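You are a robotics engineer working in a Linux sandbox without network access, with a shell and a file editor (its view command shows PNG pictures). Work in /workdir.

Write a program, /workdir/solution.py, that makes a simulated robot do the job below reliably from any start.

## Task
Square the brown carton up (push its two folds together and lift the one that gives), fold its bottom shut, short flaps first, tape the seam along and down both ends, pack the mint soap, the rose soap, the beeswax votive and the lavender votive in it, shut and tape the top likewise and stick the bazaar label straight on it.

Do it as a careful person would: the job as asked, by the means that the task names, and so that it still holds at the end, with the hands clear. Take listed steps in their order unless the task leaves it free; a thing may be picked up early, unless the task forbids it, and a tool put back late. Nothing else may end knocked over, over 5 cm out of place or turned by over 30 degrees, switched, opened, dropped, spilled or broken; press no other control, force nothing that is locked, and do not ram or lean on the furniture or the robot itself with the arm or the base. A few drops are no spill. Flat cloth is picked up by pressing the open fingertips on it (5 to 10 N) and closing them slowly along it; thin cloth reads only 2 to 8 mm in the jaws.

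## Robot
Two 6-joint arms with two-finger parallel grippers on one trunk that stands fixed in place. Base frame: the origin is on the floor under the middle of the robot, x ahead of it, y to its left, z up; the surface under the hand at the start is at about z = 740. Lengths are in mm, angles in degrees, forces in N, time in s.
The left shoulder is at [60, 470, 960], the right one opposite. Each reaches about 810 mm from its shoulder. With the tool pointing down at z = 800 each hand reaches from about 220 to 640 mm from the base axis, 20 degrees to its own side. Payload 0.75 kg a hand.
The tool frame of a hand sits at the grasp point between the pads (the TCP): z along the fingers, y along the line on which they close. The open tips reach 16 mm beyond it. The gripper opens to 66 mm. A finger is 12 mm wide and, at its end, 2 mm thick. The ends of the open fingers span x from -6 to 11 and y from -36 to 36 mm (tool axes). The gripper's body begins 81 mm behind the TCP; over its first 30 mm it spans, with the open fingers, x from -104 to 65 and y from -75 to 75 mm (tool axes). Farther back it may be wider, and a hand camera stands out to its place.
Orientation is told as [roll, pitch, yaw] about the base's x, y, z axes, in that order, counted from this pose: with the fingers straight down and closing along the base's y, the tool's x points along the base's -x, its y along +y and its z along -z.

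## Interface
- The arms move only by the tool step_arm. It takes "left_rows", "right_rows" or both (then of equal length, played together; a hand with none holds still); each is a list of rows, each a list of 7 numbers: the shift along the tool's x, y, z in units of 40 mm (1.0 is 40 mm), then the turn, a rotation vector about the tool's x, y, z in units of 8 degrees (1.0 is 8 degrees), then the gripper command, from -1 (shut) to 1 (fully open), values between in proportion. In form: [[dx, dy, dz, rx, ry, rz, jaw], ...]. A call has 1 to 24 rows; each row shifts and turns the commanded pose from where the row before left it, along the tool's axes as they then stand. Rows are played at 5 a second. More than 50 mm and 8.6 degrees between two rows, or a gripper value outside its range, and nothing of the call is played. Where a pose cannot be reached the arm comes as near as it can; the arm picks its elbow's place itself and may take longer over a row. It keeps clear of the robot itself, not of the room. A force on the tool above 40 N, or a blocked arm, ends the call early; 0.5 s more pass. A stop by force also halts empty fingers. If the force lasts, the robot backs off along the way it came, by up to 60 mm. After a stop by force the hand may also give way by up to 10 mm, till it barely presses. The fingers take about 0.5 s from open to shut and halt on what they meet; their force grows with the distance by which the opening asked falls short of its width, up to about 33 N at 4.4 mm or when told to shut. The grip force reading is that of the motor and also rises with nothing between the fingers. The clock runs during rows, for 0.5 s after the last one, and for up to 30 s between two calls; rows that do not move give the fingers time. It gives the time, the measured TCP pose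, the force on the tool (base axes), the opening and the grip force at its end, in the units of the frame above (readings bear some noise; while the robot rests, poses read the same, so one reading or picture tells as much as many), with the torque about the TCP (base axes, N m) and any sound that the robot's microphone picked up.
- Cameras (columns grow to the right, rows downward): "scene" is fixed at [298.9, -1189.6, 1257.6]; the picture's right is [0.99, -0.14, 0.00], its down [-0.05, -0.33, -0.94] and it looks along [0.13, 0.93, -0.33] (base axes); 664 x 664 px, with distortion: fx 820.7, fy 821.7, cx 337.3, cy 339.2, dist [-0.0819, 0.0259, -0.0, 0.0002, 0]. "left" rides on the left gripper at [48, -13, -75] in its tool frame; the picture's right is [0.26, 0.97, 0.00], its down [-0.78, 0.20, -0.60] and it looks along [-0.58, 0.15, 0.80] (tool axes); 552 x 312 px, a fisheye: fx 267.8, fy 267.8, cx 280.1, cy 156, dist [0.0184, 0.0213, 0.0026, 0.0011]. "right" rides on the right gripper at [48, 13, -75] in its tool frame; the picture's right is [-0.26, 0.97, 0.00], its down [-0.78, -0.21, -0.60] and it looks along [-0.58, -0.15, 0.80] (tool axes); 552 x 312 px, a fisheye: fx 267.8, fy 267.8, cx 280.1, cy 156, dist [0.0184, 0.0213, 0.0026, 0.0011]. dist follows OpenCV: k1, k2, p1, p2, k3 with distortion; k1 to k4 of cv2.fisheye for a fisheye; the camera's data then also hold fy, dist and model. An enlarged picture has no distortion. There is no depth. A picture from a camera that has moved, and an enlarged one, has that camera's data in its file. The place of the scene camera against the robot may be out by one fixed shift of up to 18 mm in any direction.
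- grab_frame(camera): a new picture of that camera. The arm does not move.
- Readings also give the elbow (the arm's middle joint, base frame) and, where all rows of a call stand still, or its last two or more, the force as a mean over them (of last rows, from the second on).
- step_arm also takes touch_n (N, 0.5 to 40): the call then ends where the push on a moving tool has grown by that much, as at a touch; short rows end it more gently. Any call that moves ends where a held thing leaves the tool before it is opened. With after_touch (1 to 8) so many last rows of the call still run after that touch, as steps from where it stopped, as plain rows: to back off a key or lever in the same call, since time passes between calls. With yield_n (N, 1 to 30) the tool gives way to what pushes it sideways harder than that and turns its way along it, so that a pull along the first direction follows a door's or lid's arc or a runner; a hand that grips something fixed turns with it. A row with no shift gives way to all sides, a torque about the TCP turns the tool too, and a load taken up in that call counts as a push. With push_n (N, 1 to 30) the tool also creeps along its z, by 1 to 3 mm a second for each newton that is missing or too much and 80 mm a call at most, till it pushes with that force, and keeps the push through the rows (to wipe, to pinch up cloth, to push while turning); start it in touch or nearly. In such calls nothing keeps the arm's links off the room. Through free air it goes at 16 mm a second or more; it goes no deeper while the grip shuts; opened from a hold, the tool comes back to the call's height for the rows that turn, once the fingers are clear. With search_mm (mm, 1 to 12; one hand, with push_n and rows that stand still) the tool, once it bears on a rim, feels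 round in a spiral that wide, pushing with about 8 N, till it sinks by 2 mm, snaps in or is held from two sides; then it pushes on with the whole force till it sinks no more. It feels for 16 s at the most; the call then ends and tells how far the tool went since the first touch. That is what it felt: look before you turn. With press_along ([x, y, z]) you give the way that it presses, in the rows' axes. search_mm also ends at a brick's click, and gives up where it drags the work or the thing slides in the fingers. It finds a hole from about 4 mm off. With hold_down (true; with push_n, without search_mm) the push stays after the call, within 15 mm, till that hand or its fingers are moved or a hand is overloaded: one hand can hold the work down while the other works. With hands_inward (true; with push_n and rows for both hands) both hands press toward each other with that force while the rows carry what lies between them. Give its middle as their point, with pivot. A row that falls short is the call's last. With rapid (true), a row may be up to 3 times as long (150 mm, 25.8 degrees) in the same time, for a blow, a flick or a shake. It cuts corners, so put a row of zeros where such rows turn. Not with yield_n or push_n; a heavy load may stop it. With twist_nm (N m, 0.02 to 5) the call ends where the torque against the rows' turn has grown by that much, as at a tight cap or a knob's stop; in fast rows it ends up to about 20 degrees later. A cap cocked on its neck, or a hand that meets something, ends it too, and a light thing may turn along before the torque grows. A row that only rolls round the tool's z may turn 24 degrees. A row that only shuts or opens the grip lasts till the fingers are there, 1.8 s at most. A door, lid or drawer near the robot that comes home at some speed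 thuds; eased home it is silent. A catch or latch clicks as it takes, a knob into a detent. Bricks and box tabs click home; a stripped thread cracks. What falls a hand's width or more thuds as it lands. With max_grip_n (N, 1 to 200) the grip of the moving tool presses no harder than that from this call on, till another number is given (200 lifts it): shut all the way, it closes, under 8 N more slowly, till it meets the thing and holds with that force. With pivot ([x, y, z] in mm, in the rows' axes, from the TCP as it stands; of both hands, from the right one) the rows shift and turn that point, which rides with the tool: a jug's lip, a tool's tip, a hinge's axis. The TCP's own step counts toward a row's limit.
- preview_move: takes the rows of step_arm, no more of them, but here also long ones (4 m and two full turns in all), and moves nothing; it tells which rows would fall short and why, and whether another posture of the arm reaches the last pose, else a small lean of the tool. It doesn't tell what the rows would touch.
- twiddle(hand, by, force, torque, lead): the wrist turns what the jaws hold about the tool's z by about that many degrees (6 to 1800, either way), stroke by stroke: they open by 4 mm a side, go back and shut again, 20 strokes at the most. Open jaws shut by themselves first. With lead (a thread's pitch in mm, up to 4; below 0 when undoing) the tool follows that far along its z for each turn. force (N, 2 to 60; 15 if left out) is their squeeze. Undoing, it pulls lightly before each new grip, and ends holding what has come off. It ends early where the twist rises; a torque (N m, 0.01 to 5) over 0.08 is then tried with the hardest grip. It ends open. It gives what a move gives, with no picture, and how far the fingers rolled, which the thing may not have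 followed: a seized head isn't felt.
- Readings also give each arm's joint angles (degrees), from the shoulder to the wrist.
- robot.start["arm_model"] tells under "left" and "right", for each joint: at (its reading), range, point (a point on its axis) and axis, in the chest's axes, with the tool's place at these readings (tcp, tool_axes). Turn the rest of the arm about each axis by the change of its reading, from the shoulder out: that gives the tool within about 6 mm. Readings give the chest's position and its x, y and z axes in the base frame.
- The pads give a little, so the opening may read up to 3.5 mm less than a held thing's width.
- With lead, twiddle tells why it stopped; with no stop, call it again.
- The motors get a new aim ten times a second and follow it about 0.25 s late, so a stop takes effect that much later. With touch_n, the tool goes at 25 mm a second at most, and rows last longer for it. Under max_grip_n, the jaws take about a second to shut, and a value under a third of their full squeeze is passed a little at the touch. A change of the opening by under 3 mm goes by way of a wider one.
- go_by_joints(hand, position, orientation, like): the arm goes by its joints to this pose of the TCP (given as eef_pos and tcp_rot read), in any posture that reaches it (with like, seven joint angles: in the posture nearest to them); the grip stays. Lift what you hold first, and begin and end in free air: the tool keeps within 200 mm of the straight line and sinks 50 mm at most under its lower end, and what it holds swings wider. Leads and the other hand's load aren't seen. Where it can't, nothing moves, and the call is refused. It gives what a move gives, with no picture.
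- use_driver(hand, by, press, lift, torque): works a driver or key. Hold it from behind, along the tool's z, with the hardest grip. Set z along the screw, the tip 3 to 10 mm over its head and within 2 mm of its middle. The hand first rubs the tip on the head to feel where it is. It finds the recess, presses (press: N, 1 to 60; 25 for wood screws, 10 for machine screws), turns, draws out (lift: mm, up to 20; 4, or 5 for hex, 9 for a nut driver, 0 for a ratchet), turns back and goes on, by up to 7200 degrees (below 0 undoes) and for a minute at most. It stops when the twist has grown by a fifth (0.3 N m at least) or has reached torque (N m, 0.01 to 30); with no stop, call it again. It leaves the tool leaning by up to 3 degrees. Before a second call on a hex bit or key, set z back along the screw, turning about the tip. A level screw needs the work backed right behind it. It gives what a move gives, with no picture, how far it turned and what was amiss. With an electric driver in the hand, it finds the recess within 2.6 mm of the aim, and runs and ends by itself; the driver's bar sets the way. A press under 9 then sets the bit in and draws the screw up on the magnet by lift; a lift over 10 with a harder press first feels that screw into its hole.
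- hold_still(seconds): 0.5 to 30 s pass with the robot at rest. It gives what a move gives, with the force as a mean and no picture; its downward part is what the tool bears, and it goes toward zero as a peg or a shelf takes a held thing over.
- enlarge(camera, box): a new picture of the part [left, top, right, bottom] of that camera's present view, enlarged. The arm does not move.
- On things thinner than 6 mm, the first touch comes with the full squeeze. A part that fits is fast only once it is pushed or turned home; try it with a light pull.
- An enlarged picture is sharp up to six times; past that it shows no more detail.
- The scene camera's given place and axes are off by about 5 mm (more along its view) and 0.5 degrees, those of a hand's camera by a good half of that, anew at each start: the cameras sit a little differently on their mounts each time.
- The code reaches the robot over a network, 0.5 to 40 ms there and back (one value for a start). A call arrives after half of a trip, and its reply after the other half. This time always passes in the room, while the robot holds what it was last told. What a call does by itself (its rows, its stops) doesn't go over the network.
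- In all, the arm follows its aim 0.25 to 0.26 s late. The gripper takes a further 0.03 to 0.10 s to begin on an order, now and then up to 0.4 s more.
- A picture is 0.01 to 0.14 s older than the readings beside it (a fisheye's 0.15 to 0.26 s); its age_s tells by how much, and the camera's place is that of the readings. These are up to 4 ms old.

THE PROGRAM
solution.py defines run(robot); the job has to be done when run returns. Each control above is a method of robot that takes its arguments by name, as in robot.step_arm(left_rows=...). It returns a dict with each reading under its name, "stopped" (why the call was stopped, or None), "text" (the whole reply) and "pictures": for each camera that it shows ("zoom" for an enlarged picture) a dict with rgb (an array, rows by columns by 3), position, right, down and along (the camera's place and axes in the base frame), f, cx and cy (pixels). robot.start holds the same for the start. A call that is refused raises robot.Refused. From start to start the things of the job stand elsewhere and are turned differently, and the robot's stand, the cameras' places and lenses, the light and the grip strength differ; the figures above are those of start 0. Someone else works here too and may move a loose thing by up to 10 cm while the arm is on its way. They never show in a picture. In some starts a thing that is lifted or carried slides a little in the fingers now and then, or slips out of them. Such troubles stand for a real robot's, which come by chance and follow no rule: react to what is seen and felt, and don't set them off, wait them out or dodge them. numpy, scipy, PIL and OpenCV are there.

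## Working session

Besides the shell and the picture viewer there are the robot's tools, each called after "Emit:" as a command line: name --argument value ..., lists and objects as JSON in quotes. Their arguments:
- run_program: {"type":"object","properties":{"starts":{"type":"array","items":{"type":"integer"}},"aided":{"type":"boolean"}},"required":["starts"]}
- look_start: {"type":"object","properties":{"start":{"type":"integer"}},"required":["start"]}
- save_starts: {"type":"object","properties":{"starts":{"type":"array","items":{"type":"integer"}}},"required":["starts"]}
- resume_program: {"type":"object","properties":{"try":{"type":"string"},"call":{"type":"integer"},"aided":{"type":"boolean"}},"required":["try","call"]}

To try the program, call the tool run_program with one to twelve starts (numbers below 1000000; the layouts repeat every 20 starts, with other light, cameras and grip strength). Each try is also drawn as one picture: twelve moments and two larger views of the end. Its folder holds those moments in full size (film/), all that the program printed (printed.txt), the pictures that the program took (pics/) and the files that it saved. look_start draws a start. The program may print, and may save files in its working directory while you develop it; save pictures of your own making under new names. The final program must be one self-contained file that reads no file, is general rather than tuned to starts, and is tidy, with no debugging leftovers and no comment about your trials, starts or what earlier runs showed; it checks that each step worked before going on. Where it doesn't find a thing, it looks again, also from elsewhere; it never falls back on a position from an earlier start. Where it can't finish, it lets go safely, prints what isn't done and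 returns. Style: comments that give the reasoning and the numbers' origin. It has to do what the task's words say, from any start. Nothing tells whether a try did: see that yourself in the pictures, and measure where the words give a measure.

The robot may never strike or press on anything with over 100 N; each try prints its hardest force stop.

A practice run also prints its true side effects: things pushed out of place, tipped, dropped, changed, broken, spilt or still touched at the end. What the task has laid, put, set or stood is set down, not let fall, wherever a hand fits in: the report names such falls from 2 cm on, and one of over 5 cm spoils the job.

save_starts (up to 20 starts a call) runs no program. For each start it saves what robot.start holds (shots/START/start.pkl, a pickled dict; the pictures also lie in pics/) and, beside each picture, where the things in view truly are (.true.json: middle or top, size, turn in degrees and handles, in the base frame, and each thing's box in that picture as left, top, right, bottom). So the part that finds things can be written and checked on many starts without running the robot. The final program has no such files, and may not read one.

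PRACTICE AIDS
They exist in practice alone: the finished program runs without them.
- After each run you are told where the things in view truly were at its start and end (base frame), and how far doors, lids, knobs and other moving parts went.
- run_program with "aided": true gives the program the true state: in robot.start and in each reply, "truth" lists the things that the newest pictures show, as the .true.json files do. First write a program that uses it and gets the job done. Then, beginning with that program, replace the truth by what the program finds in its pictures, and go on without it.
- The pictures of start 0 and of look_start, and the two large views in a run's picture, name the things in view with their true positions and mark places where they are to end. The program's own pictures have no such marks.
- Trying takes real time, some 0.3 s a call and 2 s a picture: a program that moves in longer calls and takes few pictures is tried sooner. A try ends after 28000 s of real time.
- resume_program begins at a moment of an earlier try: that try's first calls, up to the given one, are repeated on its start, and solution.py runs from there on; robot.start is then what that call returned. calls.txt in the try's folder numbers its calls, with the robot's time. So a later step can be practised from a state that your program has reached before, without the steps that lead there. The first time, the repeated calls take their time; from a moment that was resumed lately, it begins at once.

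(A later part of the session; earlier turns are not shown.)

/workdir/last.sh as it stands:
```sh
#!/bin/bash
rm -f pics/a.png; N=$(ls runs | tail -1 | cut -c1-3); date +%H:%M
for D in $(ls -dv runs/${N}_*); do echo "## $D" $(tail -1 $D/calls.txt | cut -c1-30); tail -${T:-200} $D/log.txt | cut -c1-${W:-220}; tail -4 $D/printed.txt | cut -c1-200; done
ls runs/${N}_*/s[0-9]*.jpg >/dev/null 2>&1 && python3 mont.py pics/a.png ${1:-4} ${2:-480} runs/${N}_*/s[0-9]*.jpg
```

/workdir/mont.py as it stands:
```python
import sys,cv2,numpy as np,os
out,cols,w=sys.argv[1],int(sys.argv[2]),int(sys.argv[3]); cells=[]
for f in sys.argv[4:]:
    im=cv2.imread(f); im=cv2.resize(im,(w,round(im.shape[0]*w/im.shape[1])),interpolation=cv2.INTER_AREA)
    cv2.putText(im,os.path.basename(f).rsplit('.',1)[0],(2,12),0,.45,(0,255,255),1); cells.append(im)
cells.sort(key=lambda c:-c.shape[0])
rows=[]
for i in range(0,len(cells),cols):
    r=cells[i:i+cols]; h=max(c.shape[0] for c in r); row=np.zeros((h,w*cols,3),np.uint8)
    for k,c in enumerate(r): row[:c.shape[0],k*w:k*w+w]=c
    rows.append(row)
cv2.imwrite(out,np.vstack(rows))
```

Emit:
run_program --starts '[0,2,5,7,9,12,14,18]' --aided true

```text
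start 0: the program ran to its end; ended at 1563 s after 660 calls; force stops 0; side effects: none; picture: runs/083_start0/film.png
truly, at the start (base frame, mm): mint soap middle [352.0, 87.0, 753.0], turned 80.0 degrees; brown carton inside top [429.0, -99.0, 818.0], turned -97.0 degrees; rose soap middle [454.0, 107.0, 753.0], turned 168.0 degrees; beeswax votive middle [385.0, 200.0, 758.0], turned 64.0 degrees; lavender votive middle [567.0, 69.0, 758.0], turned 111.0 degrees; bazaar label middle [561.0, 187.0, 815.0], turned -75.0 degrees; brown carton back bottom flap middle [366.0, -242.0, 751.0], turned to 0.0 degrees (shut 90.0, open 0.0); brown carton front bottom flap middle [385.0, -93.0, 742.0], turned to 0.0 degrees (shut 90.0, open 0.0); brown carton left bottom flap middle [393.0, -59.0, 748.0], turned to 0.0 degrees (shut 90.0, open 0.0); brown carton right bottom flap middle [365.0, -277.0, 744.0], turned to -0.0 degrees (shut 90.0, open 0.0); brown carton back wall middle [454.0, -253.0, 751.0], turned to 178.0 degrees (shut 90.0, open 0.0); brown carton left wall middle [477.0, -70.0, 748.0], turned to 2.0 degrees (shut 90.0, open 0.0); brown carton right wall middle [449.0, -288.0, 744.0], turned to 2.0 degrees (shut 90.0, open 0.0); label feeder middle [586.0, 194.0, 777.0], turned -75.0 degrees; brown carton back top flap middle [542.0, -265.0, 751.0], turned to 0.0 degrees (shut 90.0, open 0.0); brown carton left top flap middle [562.0, -81.0, 748.0], turned to 0.0 degrees (shut 90.0, open 0.0)
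truly, at the end (base frame, mm): brown carton middle [656.0, -25.0, 792.0], turned -51.0 degrees; mint soap middle [352.0, 88.0, 753.0], turned 82.0 degrees; rose soap middle [457.0, 112.0, 753.0], turned 169.0 degrees; beeswax votive middle [385.0, 200.0, 758.0], turned 64.0 degrees; lavender votive middle [564.0, 77.0, 758.0], turned 115.0 degrees; bazaar label middle [561.0, 187.0, 815.0], turned -75.0 degrees; red tape gun middle [529.0, -469.0, 769.0], turned 22.0 degrees; brown carton left top flap middle [528.0, 10.0, 877.0], turned to 1.3 degrees (shut 90.0, open 0.0); label feeder middle [586.0, 194.0, 777.0], turned -75.0 degrees; brown carton back top flap middle [529.0, -135.0, 879.0], turned to -21.3 degrees (shut 90.0, open 0.0); brown carton left wall middle [528.0, 11.0, 792.0], turned to 87.9 degrees (shut 90.0, open 0.0)
truly, parts that move: brown carton back bottom flap turns from 90 (shut) to 0 (open) degrees: 0 at the start, -6.5 to 90.4 on the way, 90.1 at the end; brown carton front bottom flap turns from 90 (shut) to 0 (open) degrees: 0 at the start, -3.8 to 90.4 on the way, 90.2 at the end; brown carton left bottom flap turns from 90 (shut) to 0 (open) degrees: 0 at the start, 0 to 172 on the way, 89.9 at the end; brown carton right bottom flap turns from 90 (shut) to 0 (open) degrees: -0 at the start, -0 to 165.6 on the way, 89.9 at the end; brown carton back wall turns from 90 (shut) to 0 (open) degrees: 178 at the start, 51.2 to 178 on the way, 92.1 at the end; brown carton left wall turns from 90 (shut) to 0 (open) degrees: 2 at the start, 2 to 128.8 on the way, 87.9 at the end; brown carton right wall turns from 90 (shut) to 0 (open) degrees: 2 at the start, 2 to 128.8 on the way, 87.9 at the end; brown carton back top flap turns from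 90 (shut) to 0 (open) degrees: 0 at the start, -54.3 to 3.4 on the way, -21.3 at the end

start 2: the program ran to its end; ended at 2490 s after 1111 calls; force stops 0; side effects: none; picture: runs/083_start2/film.png
truly, at the start (base frame, mm): mint soap middle [350.0, 62.0, 753.0], turned 69.0 degrees; brown carton inside top [445.0, -126.0, 818.0], turned -109.0 degrees; rose soap middle [384.0, 198.0, 753.0], turned 153.0 degrees; beeswax votive middle [492.0, 93.0, 758.0], turned -67.0 degrees; lavender votive middle [605.0, 75.0, 758.0], turned 20.0 degrees; bazaar label middle [592.0, 201.0, 815.0], turned -86.0 degrees; brown carton front bottom flap middle [403.0, -112.0, 742.0], turned to 0.0 degrees (shut 90.0, open 0.0); brown carton left bottom flap middle [418.0, -80.0, 748.0], turned to 0.0 degrees (shut 90.0, open 0.0); brown carton back bottom flap middle [355.0, -254.0, 751.0], turned to 0.0 degrees (shut 90.0, open 0.0); brown carton left wall middle [498.0, -107.0, 748.0], turned to 2.0 degrees (shut 90.0, open 0.0); brown carton right bottom flap middle [347.0, -288.0, 744.0], turned to -0.0 degrees (shut 90.0, open 0.0); brown carton back wall middle [439.0, -282.0, 751.0], turned to 178.0 degrees (shut 90.0, open 0.0); brown carton right wall middle [428.0, -316.0, 744.0], turned to 2.0 degrees (shut 90.0, open 0.0); brown carton left top flap middle [579.0, -134.0, 748.0], turned to 0.0 degrees (shut 90.0, open 0.0); brown carton front top flap middle [571.0, -169.0, 742.0], turned to 0.0 degrees (shut 90.0, open 0.0); brown carton back top flap middle [523.0, -311.0, 751.0], turned to 0.0 degrees (shut 90.0, open 0.0)
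truly, at the end (base frame, mm): brown carton middle [351.0, -234.0, 866.0], turned -47.0 degrees; mint soap middle [350.0, 62.0, 753.0], turned 69.0 degrees; rose soap middle [384.0, 198.0, 753.0], turned 153.0 degrees; beeswax votive middle [458.0, 133.0, 758.0], turned -53.0 degrees; lavender votive middle [605.0, 75.0, 758.0], turned 20.0 degrees; bazaar label middle [592.0, 201.0, 815.0], turned -86.0 degrees; brown carton front bottom flap middle [372.0, -215.0, 943.0], turned to 46.6 degrees (shut 90.0, open 0.0); brown carton back bottom flap middle [449.0, -153.0, 944.0], turned to 44.7 degrees (shut 90.0, open 0.0); brown carton left bottom flap middle [359.0, -131.0, 911.0], turned to 93.6 degrees (shut 90.0, open 0.0); brown carton right bottom flap middle [461.0, -238.0, 914.0], turned to 89.4 degrees (shut 90.0, open 0.0); brown carton left wall middle [334.0, -102.0, 866.0], turned to 87.4 degrees (shut 90.0, open 0.0); brown carton right wall middle [486.0, -267.0, 866.0], turned to 87.4 degrees (shut 90.0, open 0.0); brown carton back wall middle [469.0, -135.0, 866.0], turned to 92.6 degrees (shut 90.0, open 0.0); brown carton front top flap middle [352.0, -233.0, 778.0], turned to 2.6 degrees (shut 90.0, open 0.0); brown carton left top flap middle [334.0, -102.0, 782.0], turned to -0.0 degrees (shut 90.0, open 0.0); brown carton right top flap middle [485.0, -267.0, 782.0], turned to -0.0 degrees (shut 90.0, open 0.0)
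truly, parts that move: brown carton front bottom flap turns from 90 (shut) to 0 (open) degrees: 0 at the start, -4.7 to 90.5 on the way, 46.6 at the end; brown carton left bottom flap turns from 90 (shut) to 0 (open) degrees: 0 at the start, 0 to 169.2 on the way, 93.6 at the end; brown carton back bottom flap turns from 90 (shut) to 0 (open) degrees: 0 at the start, -2.3 to 78.8 on the way, 44.7 at the end; brown carton left wall turns from 90 (shut) to 0 (open) degrees: 2 at the start, 2 to 129.4 on the way, 87.4 at the end; brown carton right bottom flap turns from 90 (shut) to 0 (open) degrees: -0 at the start, -0 to 168.8 on the way, 89.4 at the end; brown carton back wall turns from 90 (shut) to 0 (open) degrees: 178 at the start, 50.6 to 178 on the way, 92.6 at the end; brown carton right wall turns from 90 (shut) to 0 (open) degrees: 2 at the start, 2 to 129.4 on the way, 87.4 at the end; brown carton left top flap turns from 90 (shut) to 0 (open) degrees: 0 at the start, 0 to 0 on the way, -0 at the end

start 5: the program ran to its end; ended at 2756 s after 1251 calls; force stops 0; side effects: none; picture: runs/083_start5/film.png
truly, at the start (base frame, mm): brown carton middle [430.0, -169.0, 742.0], turned -91.0 degrees; mint soap middle [305.0, 54.0, 753.0], turned 81.0 degrees; brown carton inside top [386.0, -168.0, 818.0], turned -91.0 degrees; rose soap middle [446.0, 185.0, 753.0], turned 91.0 degrees; beeswax votive middle [422.0, 37.0, 758.0], turned -78.0 degrees; lavender votive middle [557.0, -18.0, 758.0], turned 31.0 degrees; bazaar label middle [574.0, 112.0, 815.0], turned -99.0 degrees; brown carton left bottom flap middle [346.0, -132.0, 748.0], turned to 0.0 degrees (shut 90.0, open 0.0); brown carton front bottom flap middle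 [341.0, -167.0, 742.0], turned to 0.0 degrees (shut 90.0, open 0.0); brown carton left wall middle [431.0, -134.0, 748.0], turned to 2.0 degrees (shut 90.0, open 0.0); brown carton back bottom flap middle [338.0, -317.0, 751.0], turned to 0.0 degrees (shut 90.0, open 0.0); brown carton left top flap middle [516.0, -136.0, 748.0], turned to 0.0 degrees (shut 90.0, open 0.0); brown carton back wall middle [426.0, -319.0, 751.0], turned to 178.0 degrees (shut 90.0, open 0.0); brown carton front top flap middle [519.0, -172.0, 742.0], turned to 0.0 degrees (shut 90.0, open 0.0); label feeder middle [599.0, 108.0, 777.0], turned -99.0 degrees; brown carton right bottom flap middle [341.0, -352.0, 744.0], turned to -0.0 degrees (shut 90.0, open 0.0)
truly, at the end (base frame, mm): brown carton middle [351.0, -235.0, 866.0], turned -52.0 degrees; mint soap middle [305.0, 54.0, 753.0], turned 81.0 degrees; brown carton inside top [411.0, -188.0, 911.0], turned -52.0 degrees; rose soap middle [446.0, 185.0, 753.0], turned 91.0 degrees; beeswax votive middle [328.0, 160.0, 758.0], turned -95.0 degrees; lavender votive middle [560.0, 0.0, 758.0], turned 33.0 degrees; bazaar label middle [574.0, 112.0, 815.0], turned -99.0 degrees; brown carton right bottom flap middle [460.0, -247.0, 913.0], turned to 90.3 degrees (shut 90.0, open 0.0); brown carton right wall middle [482.0, -278.0, 866.0], turned to 87.4 degrees (shut 90.0, open 0.0); brown carton back bottom flap middle [445.0, -169.0, 917.0], turned to 90.3 degrees (shut 90.0, open 0.0); brown carton front bottom flap middle [381.0, -212.0, 917.0], turned to 90.0 degrees (shut 90.0, open 0.0); brown carton back wall middle [475.0, -146.0, 866.0], turned to 92.6 degrees (shut 90.0, open 0.0); brown carton left bottom flap middle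 [366.0, -134.0, 913.0], turned to 90.1 degrees (shut 90.0, open 0.0); brown carton right top flap middle [482.0, -278.0, 782.0], turned to -0.0 degrees (shut 90.0, open 0.0); brown carton back top flap middle [475.0, -145.0, 778.0], turned to -0.1 degrees (shut 90.0, open 0.0); brown carton left wall middle [344.0, -102.0, 866.0], turned to 87.4 degrees (shut 90.0, open 0.0)
truly, parts that move: brown carton left bottom flap turns from 90 (shut) to 0 (open) degrees: 0 at the start, 0 to 169.6 on the way, 90.1 at the end; brown carton front bottom flap turns from 90 (shut) to 0 (open) degrees: 0 at the start, -1.6 to 90.4 on the way, 90 at the end; brown carton left wall turns from 90 (shut) to 0 (open) degrees: 2 at the start, 2 to 126.5 on the way, 87.4 at the end; brown carton back bottom flap turns from 90 (shut) to 0 (open) degrees: 0 at the start, -5.8 to 90.4 on the way, 90.3 at the end; brown carton left top flap turns from 90 (shut) to 0 (open) degrees: 0 at the start, 0 to 1.4 on the way, 0.7 at the end; brown carton back wall turns from 90 (shut) to 0 (open) degrees: 178 at the start, 53.5 to 178 on the way, 92.6 at the end; brown carton front top flap turns from 90 (shut) to 0 (open) degrees: 0 at the start, -0.2 to 17.3 on the way, 3.6 at the end; brown carton right bottom flap turns from 90 (shut) to 0 (open) degrees: -0 at the start, -0 to 168.2 on the way, 90.3 at the end

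start 7: the program ran to its end; ended at 2574 s after 1090 calls; force stops 1, the hardest at 40 N; side effects: none; picture: runs/083_start7/film.png
truly, at the start (base frame, mm): brown carton middle [423.0, -139.0, 742.0], turned -78.0 degrees; mint soap middle [397.0, 140.0, 753.0], turned -68.0 degrees; brown carton inside top [379.0, -148.0, 818.0], turned -78.0 degrees; rose soap middle [605.0, 219.0, 753.0], turned 108.0 degrees; beeswax votive middle [394.0, 236.0, 758.0], turned -138.0 degrees; lavender votive middle [431.0, 33.0, 758.0], turned -157.0 degrees; bazaar label middle [535.0, 99.0, 815.0], turned -101.0 degrees; brown carton left bottom flap middle [333.0, -122.0, 748.0], turned to 0.0 degrees (shut 90.0, open 0.0); brown carton front bottom flap middle [336.0, -157.0, 742.0], turned to 0.0 degrees (shut 90.0, open 0.0); brown carton left wall middle [416.0, -105.0, 748.0], turned to 2.0 degrees (shut 90.0, open 0.0); brown carton back bottom flap middle [367.0, -304.0, 751.0], turned to 0.0 degrees (shut 90.0, open 0.0); brown carton back wall middle [454.0, -286.0, 751.0], turned to 178.0 degrees (shut 90.0, open 0.0); brown carton left top flap middle [499.0, -87.0, 748.0], turned to 0.0 degrees (shut 90.0, open 0.0); brown carton front top flap middle [510.0, -121.0, 742.0], turned to 0.0 degrees (shut 90.0, open 0.0); brown carton back top flap middle [541.0, -267.0, 751.0], turned to 0.0 degrees (shut 90.0, open 0.0); label feeder middle [560.0, 94.0, 777.0], turned -101.0 degrees
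truly, at the end (base frame, mm): brown carton middle [291.0, -305.0, 866.0], turned -45.0 degrees; mint soap middle [397.0, 140.0, 753.0], turned -68.0 degrees; rose soap middle [605.0, 219.0, 753.0], turned 108.0 degrees; beeswax votive middle [394.0, 236.0, 758.0], turned -138.0 degrees; lavender votive middle [432.0, 34.0, 758.0], turned -157.0 degrees; bazaar label middle [535.0, 99.0, 815.0], turned -101.0 degrees; brown carton front bottom flap middle [310.0, -285.0, 944.0], turned to 45.2 degrees (shut 90.0, open 0.0); brown carton right bottom flap middle [401.0, -303.0, 914.0], turned to 88.8 degrees (shut 90.0, open 0.0); brown carton back bottom flap middle [390.0, -214.0, 950.0], turned to 30.1 degrees (shut 90.0, open 0.0); brown carton right wall middle [427.0, -331.0, 866.0], turned to 87.4 degrees (shut 90.0, open 0.0); brown carton left bottom flap middle [294.0, -202.0, 914.0], turned to 88.6 degrees (shut 90.0, open 0.0); brown carton back wall middle [403.0, -200.0, 866.0], turned to 92.6 degrees (shut 90.0, open 0.0); brown carton left wall middle [268.0, -174.0, 866.0], turned to 87.4 degrees (shut 90.0, open 0.0); brown carton right top flap middle [427.0, -331.0, 781.0], turned to 0.1 degrees (shut 90.0, open 0.0); brown carton front top flap middle [293.0, -302.0, 778.0], turned to 5.2 degrees (shut 90.0, open 0.0); brown carton back top flap middle [404.0, -199.0, 778.0], turned to -0.7 degrees (shut 90.0, open 0.0)
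truly, parts that move: brown carton left bottom flap turns from 90 (shut) to 0 (open) degrees: 0 at the start, 0 to 169 on the way, 88.6 at the end; brown carton front bottom flap turns from 90 (shut) to 0 (open) degrees: 0 at the start, -1.6 to 90.3 on the way, 45.2 at the end; brown carton left wall turns from 90 (shut) to 0 (open) degrees: 2 at the start, 2 to 126.9 on the way, 87.4 at the end; brown carton back bottom flap turns from 90 (shut) to 0 (open) degrees: 0 at the start, -2.9 to 39.3 on the way, 30.1 at the end; brown carton back wall turns from 90 (shut) to 0 (open) degrees: 178 at the start, 53.1 to 178 on the way, 92.6 at the end; brown carton left top flap turns from 90 (shut) to 0 (open) degrees: 0 at the start, 0 to 2.1 on the way, 1 at the end; brown carton front top flap turns from 90 (shut) to 0 (open) degrees: 0 at the start, -0.9 to 17.4 on the way, 5.2 at the end; brown carton back top flap turns from 90 (shut) to 0 (open) degrees: 0 at the start, -1.8 to 2 on the way, -0.7 at the end

start 9: the program ran to its end; ended at 2535 s after 1093 calls; force stops 0; side effects: none; picture: runs/083_start9/film.png
truly, at the start (base frame, mm): brown carton middle [346.0, -242.0, 742.0], turned -87.0 degrees; mint soap middle [367.0, 30.0, 753.0], turned -105.0 degrees; brown carton inside top [302.0, -244.0, 818.0], turned -87.0 degrees; rose soap middle [467.0, 64.0, 753.0], turned 93.0 degrees; beeswax votive middle [345.0, 120.0, 758.0], turned -22.0 degrees; lavender votive middle [355.0, -53.0, 758.0], turned 12.0 degrees; bazaar label middle [586.0, -47.0, 815.0], turned -85.0 degrees; brown carton left wall middle [345.0, -207.0, 748.0], turned to 2.0 degrees (shut 90.0, open 0.0); brown carton left bottom flap middle [260.0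, -211.0, 748.0], turned to 0.0 degrees (shut 90.0, open 0.0); brown carton left top flap middle [430.0, -203.0, 748.0], turned to 0.0 degrees (shut 90.0, open 0.0); brown carton front bottom flap middle [258.0, -246.0, 742.0], turned to 0.0 degrees (shut 90.0, open 0.0); brown carton front top flap middle [435.0, -238.0, 742.0], turned to 0.0 degrees (shut 90.0, open 0.0); brown carton back wall middle [353.0, -392.0, 751.0], turned to 178.0 degrees (shut 90.0, open 0.0); brown carton back bottom flap middle [264.0, -396.0, 751.0], turned to 0.0 degrees (shut 90.0, open 0.0); brown carton back top flap middle [442.0, -388.0, 751.0], turned to 0.0 degrees (shut 90.0, open 0.0); label feeder middle [612.0, -44.0, 777.0], turned -85.0 degrees
truly, at the end (base frame, mm): brown carton middle [280.0, -299.0, 866.0], turned -47.0 degrees; mint soap middle [370.0, 35.0, 753.0], turned -100.0 degrees; brown carton inside top [336.0, -246.0, 911.0], turned -47.0 degrees; rose soap middle [467.0, 64.0, 753.0], turned 93.0 degrees; beeswax votive middle [345.0, 120.0, 758.0], turned -22.0 degrees; lavender votive middle [289.0, 57.0, 758.0], turned -50.0 degrees; bazaar label middle [586.0, -47.0, 815.0], turned -85.0 degrees; brown carton front bottom flap middle [300.0, -280.0, 944.0], turned to 44.8 degrees (shut 90.0, open 0.0); brown carton back bottom flap middle [383.0, -211.0, 950.0], turned to 30.1 degrees (shut 90.0, open 0.0); brown carton right bottom flap middle [390.0, -301.0, 914.0], turned to 88.6 degrees (shut 90.0, open 0.0); brown carton left bottom flap middle [287.0, -196.0, 914.0], turned to 88.6 degrees (shut 90.0, open 0.0); brown carton back wall middle [397.0, -198.0, 866.0], turned to 92.6 degrees (shut 90.0, open 0.0); brown carton left wall middle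 [262.0, -167.0, 866.0], turned to 87.4 degrees (shut 90.0, open 0.0); brown carton front top flap middle [282.0, -297.0, 778.0], turned to 4.2 degrees (shut 90.0, open 0.0); brown carton back top flap middle [397.0, -198.0, 778.0], turned to 0.0 degrees (shut 90.0, open 0.0); brown carton left top flap middle [262.0, -167.0, 781.0], turned to -0.0 degrees (shut 90.0, open 0.0)
truly, parts that move: brown carton left wall turns from 90 (shut) to 0 (open) degrees: 2 at the start, 2 to 125.1 on the way, 87.4 at the end; brown carton left bottom flap turns from 90 (shut) to 0 (open) degrees: 0 at the start, 0 to 166.3 on the way, 88.6 at the end; brown carton left top flap turns from 90 (shut) to 0 (open) degrees: 0 at the start, 0 to 0 on the way, -0 at the end; brown carton front bottom flap turns from 90 (shut) to 0 (open) degrees: 0 at the start, -1.5 to 90.3 on the way, 44.8 at the end; brown carton front top flap turns from 90 (shut) to 0 (open) degrees: 0 at the start, -0.1 to 16.9 on the way, 4.2 at the end; brown carton back wall turns from 90 (shut) to 0 (open) degrees: 178 at the start, 54.9 to 178 on the way, 92.6 at the end; brown carton back bottom flap turns from 90 (shut) to 0 (open) degrees: 0 at the start, -7.4 to 39.3 on the way, 30.1 at the end; brown carton back top flap turns from 90 (shut) to 0 (open) degrees: 0 at the start, -3.1 to 2 on the way, 0 at the end

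start 12: the program ran to its end; ended at 412 s after 190 calls; force stops 0; side effects: bazaar rose on the floor; picture: runs/083_start12/film.png
truly, at the start (base frame, mm): brown carton middle [460.0, -100.0, 742.0], turned -90.0 degrees; mint soap middle [523.0, 79.0, 753.0], turned 117.0 degrees; brown carton inside top [415.0, -100.0, 818.0], turned -90.0 degrees; rose soap middle [494.0, 236.0, 753.0], turned -41.0 degrees; beeswax votive middle [345.0, 150.0, 758.0], turned 126.0 degrees; lavender votive middle [619.0, 51.0, 758.0], turned 103.0 degrees; bazaar label middle [625.0, 170.0, 815.0], turned -90.0 degrees; brown carton left bottom flap middle [375.0, -65.0, 748.0], turned to 0.0 degrees (shut 90.0, open 0.0); brown carton front bottom flap middle [371.0, -100.0, 742.0], turned to 0.0 degrees (shut 90.0, open 0.0); brown carton left wall middle [460.0, -65.0, 748.0], turned to 2.0 degrees (shut 90.0, open 0.0); brown carton back bottom flap middle [371.0, -250.0, 751.0], turned to 0.0 degrees (shut 90.0, open 0.0); brown carton back wall middle [460.0, -250.0, 751.0], turned to 178.0 degrees (shut 90.0, open 0.0); brown carton left top flap middle [545.0, -65.0, 748.0], turned to 0.0 degrees (shut 90.0, open 0.0); brown carton front top flap middle [549.0, -100.0, 742.0], turned to 0.0 degrees (shut 90.0, open 0.0); brown carton back top flap middle [549.0, -250.0, 751.0], turned to 0.0 degrees (shut 90.0, open 0.0); label feeder middle [651.0, 170.0, 777.0], turned -90.0 degrees
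truly, at the end (base frame, mm): brown carton middle [547.0, 92.0, 761.0], turned -94.0 degrees; mint soap middle [512.0, 231.0, 753.0], turned 89.0 degrees; brown carton inside top [493.0, 93.0, 831.0], turned -94.0 degrees; beeswax votive middle [345.0, 150.0, 758.0], turned 126.0 degrees; lavender votive middle [687.0, 63.0, 758.0], turned 56.0 degrees; bazaar label middle [662.0, 253.0, 815.0], turned -95.0 degrees; brown carton back top flap middle [624.0, -64.0, 775.0], turned to 0.5 degrees (shut 90.0, open 0.0); brown carton back wall middle [536.0, -58.0, 764.0], turned to 178.0 degrees (shut 90.0, open 0.0); brown carton back bottom flap middle [448.0, -51.0, 753.0], turned to -0.8 degrees (shut 90.0, open 0.0); brown carton front top flap middle [635.0, 85.0, 774.0], turned to 1.7 degrees (shut 90.0, open 0.0); brown carton left top flap middle [633.0, 120.0, 781.0], turned to -1.3 degrees (shut 90.0, open 0.0); brown carton left wall middle [549.0, 127.0, 769.0], turned to 2.0 degrees (shut 90.0, open 0.0); leaflet middle [859.0, 40.0, 873.0], turned -90.0 degrees; brown carton left bottom flap middle [465.0, 133.0, 758.0], turned to -0.4 degrees (shut 90.0, open 0.0); brown carton front bottom flap middle [459.0, 98.0, 750.0], turned to 0.9 degrees (shut 90.0, open 0.0); red tape gun middle [504.0, -501.0, 769.0], turned 10.0 degrees
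truly, parts that move: brown carton left bottom flap turns from 90 (shut) to 0 (open) degrees: 0 at the start, -0.4 to 0.2 on the way, -0.4 at the end; brown carton front bottom flap turns from 90 (shut) to 0 (open) degrees: 0 at the start, -0.1 to 0.9 on the way, 0.9 at the end; brown carton left wall turns from 90 (shut) to 0 (open) degrees: 2 at the start, 2 to 2.1 on the way, 2 at the end; brown carton back bottom flap turns from 90 (shut) to 0 (open) degrees: 0 at the start, -0.8 to 0.6 on the way, -0.8 at the end; brown carton back wall turns from 90 (shut) to 0 (open) degrees: 178 at the start, 177.9 to 178 on the way, 178 at the end; brown carton left top flap turns from 90 (shut) to 0 (open) degrees: 0 at the start, -1.3 to 1.3 on the way, -1.3 at the end; brown carton front top flap turns from 90 (shut) to 0 (open) degrees: 0 at the start, -1 to 1.7 on the way, 1.7 at the end; brown carton back top flap turns from 90 (shut) to 0 (open) degrees: 0 at the start, 0 to 0.6 on the way, 0.5 at the end

start 14: the program ran to its end; ended at 2568 s after 1030 calls; force stops 0; side effects: none; picture: runs/083_start14/film.png
truly, at the start (base frame, mm): brown carton middle [486.0, -129.0, 742.0], turned -82.0 degrees; mint soap middle [468.0, 55.0, 753.0], turned 26.0 degrees; brown carton inside top [442.0, -135.0, 818.0], turned -82.0 degrees; rose soap middle [546.0, 148.0, 753.0], turned 175.0 degrees; beeswax votive middle [348.0, 116.0, 758.0], turned 92.0 degrees; lavender votive middle [439.0, 173.0, 758.0], turned 180.0 degrees; bazaar label middle [642.0, 61.0, 815.0], turned -65.0 degrees; brown carton front bottom flap middle [398.0, -141.0, 742.0], turned to 0.0 degrees (shut 90.0, open 0.0); brown carton left bottom flap middle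 [397.0, -106.0, 748.0], turned to 0.0 degrees (shut 90.0, open 0.0); brown carton back bottom flap middle [420.0, -290.0, 751.0], turned to 0.0 degrees (shut 90.0, open 0.0); brown carton left wall middle [481.0, -94.0, 748.0], turned to 2.0 degrees (shut 90.0, open 0.0); brown carton right bottom flap middle [429.0, -324.0, 744.0], turned to -0.0 degrees (shut 90.0, open 0.0); brown carton back wall middle [508.0, -277.0, 751.0], turned to 178.0 degrees (shut 90.0, open 0.0); brown carton right wall middle [513.0, -312.0, 744.0], turned to 2.0 degrees (shut 90.0, open 0.0); brown carton left top flap middle [565.0, -82.0, 748.0], turned to 0.0 degrees (shut 90.0, open 0.0); brown carton front top flap middle [574.0, -116.0, 742.0], turned to 0.0 degrees (shut 90.0, open 0.0)
truly, at the end (base frame, mm): brown carton middle [279.0, -302.0, 866.0], turned -48.0 degrees; mint soap middle [534.0, -615.0, 753.0], turned -15.0 degrees; rose soap middle [546.0, 148.0, 753.0], turned 175.0 degrees; beeswax votive middle [348.0, 116.0, 758.0], turned 92.0 degrees; lavender votive middle [439.0, 173.0, 758.0], turned 180.0 degrees; bazaar label middle [642.0, 61.0, 815.0], turned -65.0 degrees; brown carton front bottom flap middle [299.0, -284.0, 944.0], turned to 44.4 degrees (shut 90.0, open 0.0); brown carton right bottom flap middle [389.0, -307.0, 914.0], turned to 88.8 degrees (shut 90.0, open 0.0); brown carton back bottom flap middle [384.0, -217.0, 950.0], turned to 29.9 degrees (shut 90.0, open 0.0); brown carton right wall middle [413.0, -337.0, 866.0], turned to 87.4 degrees (shut 90.0, open 0.0); brown carton left bottom flap middle [288.0, -199.0, 914.0], turned to 89.4 degrees (shut 90.0, open 0.0); brown carton back wall middle [398.0, -205.0, 866.0], turned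 to 92.6 degrees (shut 90.0, open 0.0); brown carton right top flap middle [413.0, -337.0, 782.0], turned to -0.0 degrees (shut 90.0, open 0.0); brown carton left wall middle [264.0, -170.0, 866.0], turned to 87.4 degrees (shut 90.0, open 0.0); brown carton front top flap middle [281.0, -300.0, 778.0], turned to 3.9 degrees (shut 90.0, open 0.0); brown carton back top flap middle [398.0, -204.0, 778.0], turned to -0.3 degrees (shut 90.0, open 0.0)
truly, parts that move: brown carton front bottom flap turns from 90 (shut) to 0 (open) degrees: 0 at the start, -1.7 to 90.3 on the way, 44.4 at the end; brown carton left bottom flap turns from 90 (shut) to 0 (open) degrees: 0 at the start, 0 to 171.7 on the way, 89.4 at the end; brown carton back bottom flap turns from 90 (shut) to 0 (open) degrees: 0 at the start, -2.5 to 38.9 on the way, 29.9 at the end; brown carton left wall turns from 90 (shut) to 0 (open) degrees: 2 at the start, 2 to 131 on the way, 87.4 at the end; brown carton right bottom flap turns from 90 (shut) to 0 (open) degrees: -0 at the start, -0 to 169.9 on the way, 88.8 at the end; brown carton back wall turns from 90 (shut) to 0 (open) degrees: 178 at the start, 49 to 178 on the way, 92.6 at the end; brown carton right wall turns from 90 (shut) to 0 (open) degrees: 2 at the start, 2 to 131 on the way, 87.4 at the end; brown carton left top flap turns from 90 (shut) to 0 (open) degrees: 0 at the start, 0 to 0.3 on the way, 0.3 at the end

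start 18: the program ran to its end; ended at 1998 s after 848 calls; force stops 0; side effects: none; picture: runs/083_start18/film.png
truly, at the start (base frame, mm): brown carton middle [393.0, -150.0, 742.0], turned -86.0 degrees; mint soap middle [375.0, 32.0, 753.0], turned 33.0 degrees; brown carton inside top [348.0, -153.0, 818.0], turned -86.0 degrees; rose soap middle [478.0, 136.0, 753.0], turned -128.0 degrees; beeswax votive middle [554.0, 19.0, 758.0], turned -124.0 degrees; lavender votive middle [617.0, -90.0, 758.0], turned 57.0 degrees; bazaar label middle [586.0, 134.0, 815.0], turned -86.0 degrees; brown carton left wall middle [390.0, -115.0, 748.0], turned to 2.0 degrees (shut 90.0, open 0.0); brown carton left bottom flap middle [306.0, -121.0, 748.0], turned to 0.0 degrees (shut 90.0, open 0.0); brown carton front bottom flap middle [304.0, -156.0, 742.0], turned to 0.0 degrees (shut 90.0, open 0.0); brown carton left top flap middle [475.0, -109.0, 748.0], turned to 0.0 degrees (shut 90.0, open 0.0); brown carton front top flap middle [481.0, -144.0, 742.0], turned to 0.0 degrees (shut 90.0, open 0.0); brown carton back wall middle [403.0, -300.0, 751.0], turned to 178.0 degrees (shut 90.0, open 0.0); brown carton back bottom flap middle [315.0, -306.0, 751.0], turned to 0.0 degrees (shut 90.0, open 0.0); brown carton back top flap middle [492.0, -293.0, 751.0], turned to 0.0 degrees (shut 90.0, open 0.0); brown carton right wall middle [406.0, -335.0, 744.0], turned to 2.0 degrees (shut 90.0, open 0.0)
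truly, at the end (base frame, mm): brown carton middle [333.0, -249.0, 866.0], turned -47.0 degrees; rose soap middle [352.0, 155.0, 753.0], turned 166.0 degrees; beeswax votive middle [554.0, 19.0, 758.0], turned -124.0 degrees; bazaar label middle [586.0, 134.0, 815.0], turned -86.0 degrees; brown carton right bottom flap middle [443.0, -251.0, 914.0], turned to 88.8 degrees (shut 90.0, open 0.0); brown carton right wall middle [468.0, -280.0, 866.0], turned to 87.4 degrees (shut 90.0, open 0.0); brown carton front bottom flap middle [353.0, -230.0, 944.0], turned to 44.8 degrees (shut 90.0, open 0.0); brown carton back bottom flap middle [436.0, -161.0, 950.0], turned to 29.3 degrees (shut 90.0, open 0.0); brown carton right top flap middle [468.0, -280.0, 782.0], turned to -0.0 degrees (shut 90.0, open 0.0); brown carton back wall middle [449.0, -148.0, 866.0], turned to 92.6 degrees (shut 90.0, open 0.0); brown carton left bottom flap middle [340.0, -146.0, 914.0], turned to 88.6 degrees (shut 90.0, open 0.0); brown carton front top flap middle [335.0, -247.0, 778.0], turned to 3.0 degrees (shut 90.0, open 0.0); brown carton back top flap middle [449.0, -149.0, 778.0], turned to 1.7 degrees (shut 90.0, open 0.0); brown carton left wall middle [315.0, -117.0, 866.0], turned to 87.4 degrees (shut 90.0, open 0.0); red tape gun middle [561.0, -529.0, 769.0], turned 3.0 degrees; brown carton left top flap middle [315.0, -117.0, 782.0], turned to 0.0 degrees (shut 90.0, open 0.0)
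truly, parts that move: brown carton left wall turns from 90 (shut) to 0 (open) degrees: 2 at the start, 2 to 127.1 on the way, 87.4 at the end; brown carton left bottom flap turns from 90 (shut) to 0 (open) degrees: 0 at the start, 0 to 166.6 on the way, 88.6 at the end; brown carton front bottom flap turns from 90 (shut) to 0 (open) degrees: 0 at the start, -1.6 to 90.3 on the way, 44.8 at the end; brown carton left top flap turns from 90 (shut) to 0 (open) degrees: 0 at the start, 0 to 0 on the way, 0 at the end; brown carton front top flap turns from 90 (shut) to 0 (open) degrees: 0 at the start, -0.6 to 17.3 on the way, 3 at the end; brown carton back wall turns from 90 (shut) to 0 (open) degrees: 178 at the start, 52.9 to 178 on the way, 92.6 at the end; brown carton back bottom flap turns from 90 (shut) to 0 (open) degrees: 0 at the start, -3.7 to 39.2 on the way, 29.3 at the end; brown carton back top flap turns from 90 (shut) to 0 (open) degrees: 0 at the start, -2.2 to 1.7 on the way, 1.7 at the end
```

```bash
cd /workdir && W=170 T=60 ./last.sh 5 380 | grep -v ' see \['
```

```text
03:32
## runs/083_start0 660 1563.4 s enlarge
  [195] hook_over 3
  [205] carry False
  [221] hook_over 3
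  [231] carry False
  [246] hook_over 3
  [257] gather
  [257] carry False
  [269] hook_over 3
  [279] carry False
  [292] hook_over 3
  [304] carry False
  [316] hook_over 3
  [326] carry False
  [354] gather
    [394] press_wall 14.25 0
    [429] press_wall -14.25 1
  [431] heard snap
    [432] lay_strip True 
[460] t=1034 shut and tape the bottom | inside nan -47.0 tilt nan walls [87.9, 87.9, 92.1] bottom [92.2, 92.2, 90.3, 90.4] top [-0.0, 0.0, 5.0, -0.0]
  [462] carry False
  [480] carry True
[548] trouble in spread the top's long flaps : the long flaps do not stay spread
   [590] left spread the long flaps: gap -1 worth -15 az -40 lean 50
   [611] left spread the long flaps: gap -2 worth -16 az -40 lean 50
[626] trouble in spread the top's long flaps : the long flaps do not stay spread
[659] trouble in spread the top's long flaps : no way is found to spread the long flaps
[659] TROUBLE spread the top's long flaps no way is found to spread the long flaps
## runs/083_start2 1111 2489.5 s enlarge
  [668] carry False
  [687] hook_over 3
  [700] gather
  [700] carry False
  [717] hook_over 3
  [728] carry False
  [749] hook_over 3
  [763] carry False
  [781] hook_over 3
[795] trouble in shut and tape the bottom : the long flaps could not be shut
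  [819] gather
  [819] carry False
  [837] hook_over 3
  [848] carry False
  [863] hook_over 3
  [877] carry False
  [898] hook_over 3
  [912] gather
  [912] carry False
  [933] hook_over 3
  [947] carry False
  [966] hook_over 3
  [978] carry False
  [996] hook_over 3
  [1010] gather
  [1010] carry False
  [1028] hook_over 3
  [1039] carry False
  [1060] hook_over 3
  [1073] carry False
[1109] trouble in shut and tape the bottom : the long flaps could not be shut
[1109] TROUBLE shut and tape the bottom the long flaps could not be shut
## runs/083_start5 1251 2755.9 s enlarge
  [652] hook_over 3
  [664] gather
  [664] carry False
  [681] hook_over 3
  [691] carry False
  [705] hook_over 3
  [717] carry False
  [732] hook_over 3
[743] trouble in shut and tape the bottom : the long flaps could not be shut
  [767] gather
  [767] carry False
  [780] hook_over 3
  [791] carry False
  [806] hook_over 3
  [816] carry False
  [833] hook_over 3
  [845] carry False
  [875] gather
  [875] carry False
    [933] press_wall 13.0 0
  [951] heard rip, snap
    [976] press_wall -14.25 0
    [979] lay_strip False 
  [1006] gather
    [1050] press_wall 14.25 0
  [1066] heard rip, snap
    [1091] press_wall -14.25 0
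    [1094] lay_strip False 
  [1118] gather
  [1118] carry False
    [1180] press_wall 14.25 0
    [1220] press_wall -14.25 0
    [1224] lay_strip False 
[1249] trouble in shut and tape the bottom : the tape does not go on in one piece
[1249] TROUBLE shut and tape the bottom the tape does not go on in one piece
## runs/083_start7 1090 2573.6 s enlarge
  [674] hook_over 3
  [691] carry False
  [708] hook_over 3
  [722] carry False
  [740] hook_over 3
[752] trouble in shut and tape the bottom : the long flaps could not be shut
  [777] gather
  [777] carry False
  [798] hook_over 3
  [818] carry False
  [840] hook_over 3
  [854] carry False
  [873] hook_over 3
  [890] gather
  [890] carry False
  [910] hook_over 3
  [924] carry False
  [945] hook_over 3
  [957] carry False
  [975] hook_over 3
  [988] gather
  [988] carry False
  [1005] hook_over 3
  [1022] carry False
  [1037] hook_over 3
  [1051] carry False
  [1073] hook_over 3
[1088] trouble in shut and tape the bottom : the long flaps could not be shut
[1088] TROUBLE shut and tape the bottom the long flaps could not be shut
## runs/083_start9 1093 2535.3 s enlarge
  [696] gather
  [696] carry False
  [717] hook_over 3
  [730] carry False
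  [749] hook_over 3
  [763] carry False
  [779] hook_over 3
[793] trouble in shut and tape the bottom : the long flaps could not be shut
  [821] gather
  [821] carry False
  [836] hook_over 3
  [847] carry False
  [866] hook_over 3
  [880] carry False
  [896] hook_over 3
  [912] gather
  [912] carry False
  [926] hook_over 3
  [940] carry False
  [958] hook_over 3
  [969] carry False
  [985] hook_over 3
  [998] gather
  [998] carry False
  [1015] hook_over 3
  [1029] carry False
  [1048] hook_over 3
  [1065] carry False
  [1078] hook_over 3
[1091] trouble in shut and tape the bottom : the long flaps could not be shut
[1091] TROUBLE shut and tape the bottom the long flaps could not be shut
## runs/083_start12 190 412.2 s enlarge
  [53] STOP stopped in row 3 (left hand): the held thing left the tool; the commanded pose i
  [120] STOP stopped in row 5 (right hand): the arm was blocked (hand on something outside); 
  [147] STOP stopped in row 3 (right hand): the arm was blocked (hand on something outside); 
  [148] heard thud, thud
[160] trouble in square the carton : the carton is not seen lying
[188] TROUBLE square the carton the mint soap is not to be seen
## runs/083_start14 1030 2567.9 s enlarge
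  [680] hook_over 3
  [694] carry False
  [708] hook_over 3
  [719] carry False
  [735] hook_over 3
[746] trouble in shut and tape the bottom : the long flaps could not be shut
  [770] gather
  [770] carry False
  [786] hook_over 3
  [797] carry False
  [813] hook_over 3
  [827] carry False
  [842] hook_over 3
  [856] gather
  [856] carry False
  [870] hook_over 3
  [884] carry False
  [902] hook_over 3
  [916] carry False
  [931] hook_over 3
  [942] gather
  [942] carry False
  [957] hook_over 3
  [968] carry False
  [986] hook_over 3
  [997] carry False
  [1014] hook_over 3
[1028] trouble in shut and tape the bottom : the long flaps could not be shut
[1028] TROUBLE shut and tape the bottom the long flaps could not be shut
## runs/083_start18 848 1997.6 s enlarge
  [511] carry False
  [525] hook_over 3
[539] trouble in shut and tape the bottom : the long flaps could not be shut
  [560] gather
  [560] carry False
  [576] hook_over 3
  [589] carry False
  [605] hook_over 3
  [618] carry False
  [632] hook_over 3
  [644] gather
  [644] carry False
  [658] hook_over 3
  [672] carry False
  [686] hook_over 3
  [698] carry False
  [712] hook_over 3
  [725] gather
  [725] carry False
  [738] hook_over 3
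  [749] carry False
  [767] hook_over 3
  [781] carry False
  [798] hook_over 3
[811] trouble in shut and tape the bottom : the long flaps could not be shut
  [833] gather
  [833] carry False
[846] trouble in shut and tape the bottom : the left arm stays short of [ 320.  240. 1090.]
[846] TROUBLE shut and tape the bottom the left arm stays short of [ 320.  240. 1090.]
```

```bash
cd /workdir; sed -n '/lay_strip True/,$p' runs/083_start0/log.txt | cut -c1-170 | head -40; cat runs/083_start12/log.txt | cut -c1-200; python3 mont.py pics/a.png 3 500 runs/083_start0/s*.jpg runs/083_start12/s*.jpg runs/083_start5/s*.jpg; cat /tmp/a2.py
```

```text
    [432] lay_strip True 
   [458] see [ 416. -190.  134.   88.   91.   84.   95.   85.] 0.65 139
   [460] see [ 417. -190.  133.   88.   91.   84.   95.   85.] 0.74 208
[460] t=1034 shut and tape the bottom | inside nan -47.0 tilt nan walls [87.9, 87.9, 92.1] bottom [92.2, 92.2, 90.3, 90.4] top [-0.0, 0.0, 5.0, -0.0]
  [462] carry False
   [480] see [ 403. -193.  133.   88.   91.   75.   95.   86.] 0.74 159
  [480] carry True
   [499] see [ 406. -197.  134.   92.   -3.   -5.    2.    7.] 0.79 209
   [516] see [ 395. -182.  117.   91.   -4.  -24.    1.  -10.] 0.7 238
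   [533] see [ 438. -141.  103.   92.    2.  -29.   -0.   -8.] 0.59 217
   [535] see [ 434. -140.  103.   93.    4.  -26.   -1.  -11.] 0.69 340
   [548] see [ 493. -143.  112.   94.   -3.  -24.    3.  -12.] 0.69 246
[548] trouble in spread the top's long flaps : the long flaps do not stay spread
   [555] see [ 492. -142.  112.   95.   -5.  -23.   -1.  -11.] 0.68 219
   [557] see [ 491. -138.  112.   92.   -1.  -23.   -2.  -11.] 0.7 353
   [588] see [ 563. -111.  121.   92.   -3.  -27.    2.   -9.] 0.73 224
   [590] left spread the long flaps: gap -1 worth -15 az -40 lean 50
   [605] see [ 579. -106.  128.   94.   -1.  -18.    1.  -13.] 0.64 226
   [607] see [ 578. -106.  128.   94.    0.  -19.    2.  -13.] 0.67 282
   [609] see [ 582. -102.  128.   93.   -1.  -22.    1.  -10.] 0.68 297
   [611] left spread the long flaps: gap -2 worth -16 az -40 lean 50
   [626] see [603. -76. 129.  93.  -0. -22.   2. -11.] 0.72 250
[626] trouble in spread the top's long flaps : the long flaps do not stay spread
   [634] see [601. -76. 129.  94.   0. -22.   1. -12.] 0.63 196
   [636] see [600. -76. 129.  95.   1. -22.   1. -13.] 0.63 246
   [638] see [602. -74. 129.  93.  -2. -22.   2. -11.] 0.73 334
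[659] trouble in spread the top's long flaps : no way is found to spread the long flaps
[659] TROUBLE spread the top's long flaps no way is found to spread the long flaps
  [53] STOP stopped in row 3 (left hand): the held thing left the tool; the commanded pose i
   [83] see [452.  17. -90.   3.] 0.96 152
   [105] see [459.  29. -92.   2.] 0.97 155
  [120] STOP stopped in row 5 (right hand): the arm was blocked (hand on something outside); 
   [129] see [507. 113. -95.   1.] 0.98 202
  [147] STOP stopped in row 3 (right hand): the arm was blocked (hand on something outside); 
  [148] heard thud, thud
   [156] see [540. 112. -96.  14.] 0.27 52
   [158] see [410.  74. -95.  87.] 0.29 63
   [160] see [538. 126. -95.  11.] 0.4 85
[160] trouble in square the carton : the carton is not seen lying
[188] TROUBLE square the carton the mint soap is not to be seen
import sys; sys.path.insert(0,'/workdir')
from flib import *
run,a,b=sys.argv[1],int(sys.argv[2]),int(sys.argv[3])
c=Carton.standing(*map(float,sys.argv[4:7]),88,*[0]*8) if len(sys.argv)<8 else Carton.standing(*map(float,sys.argv[4:7]),88,*[90]*8)
for n,name,k,r,o in trace(run,a,b):
    print(n,len(k.get('left_rows',[])),len(k.get('right_rows',[])),*[f"{h[0]} {((o[h][0]-c.top)@c.R).round()} o{r[h+'_opening']:.0f} F{(vec(*r[h+'_wrist_force'])@c.R).round()}" for h in SIDE],r.get('heard') or '')
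```

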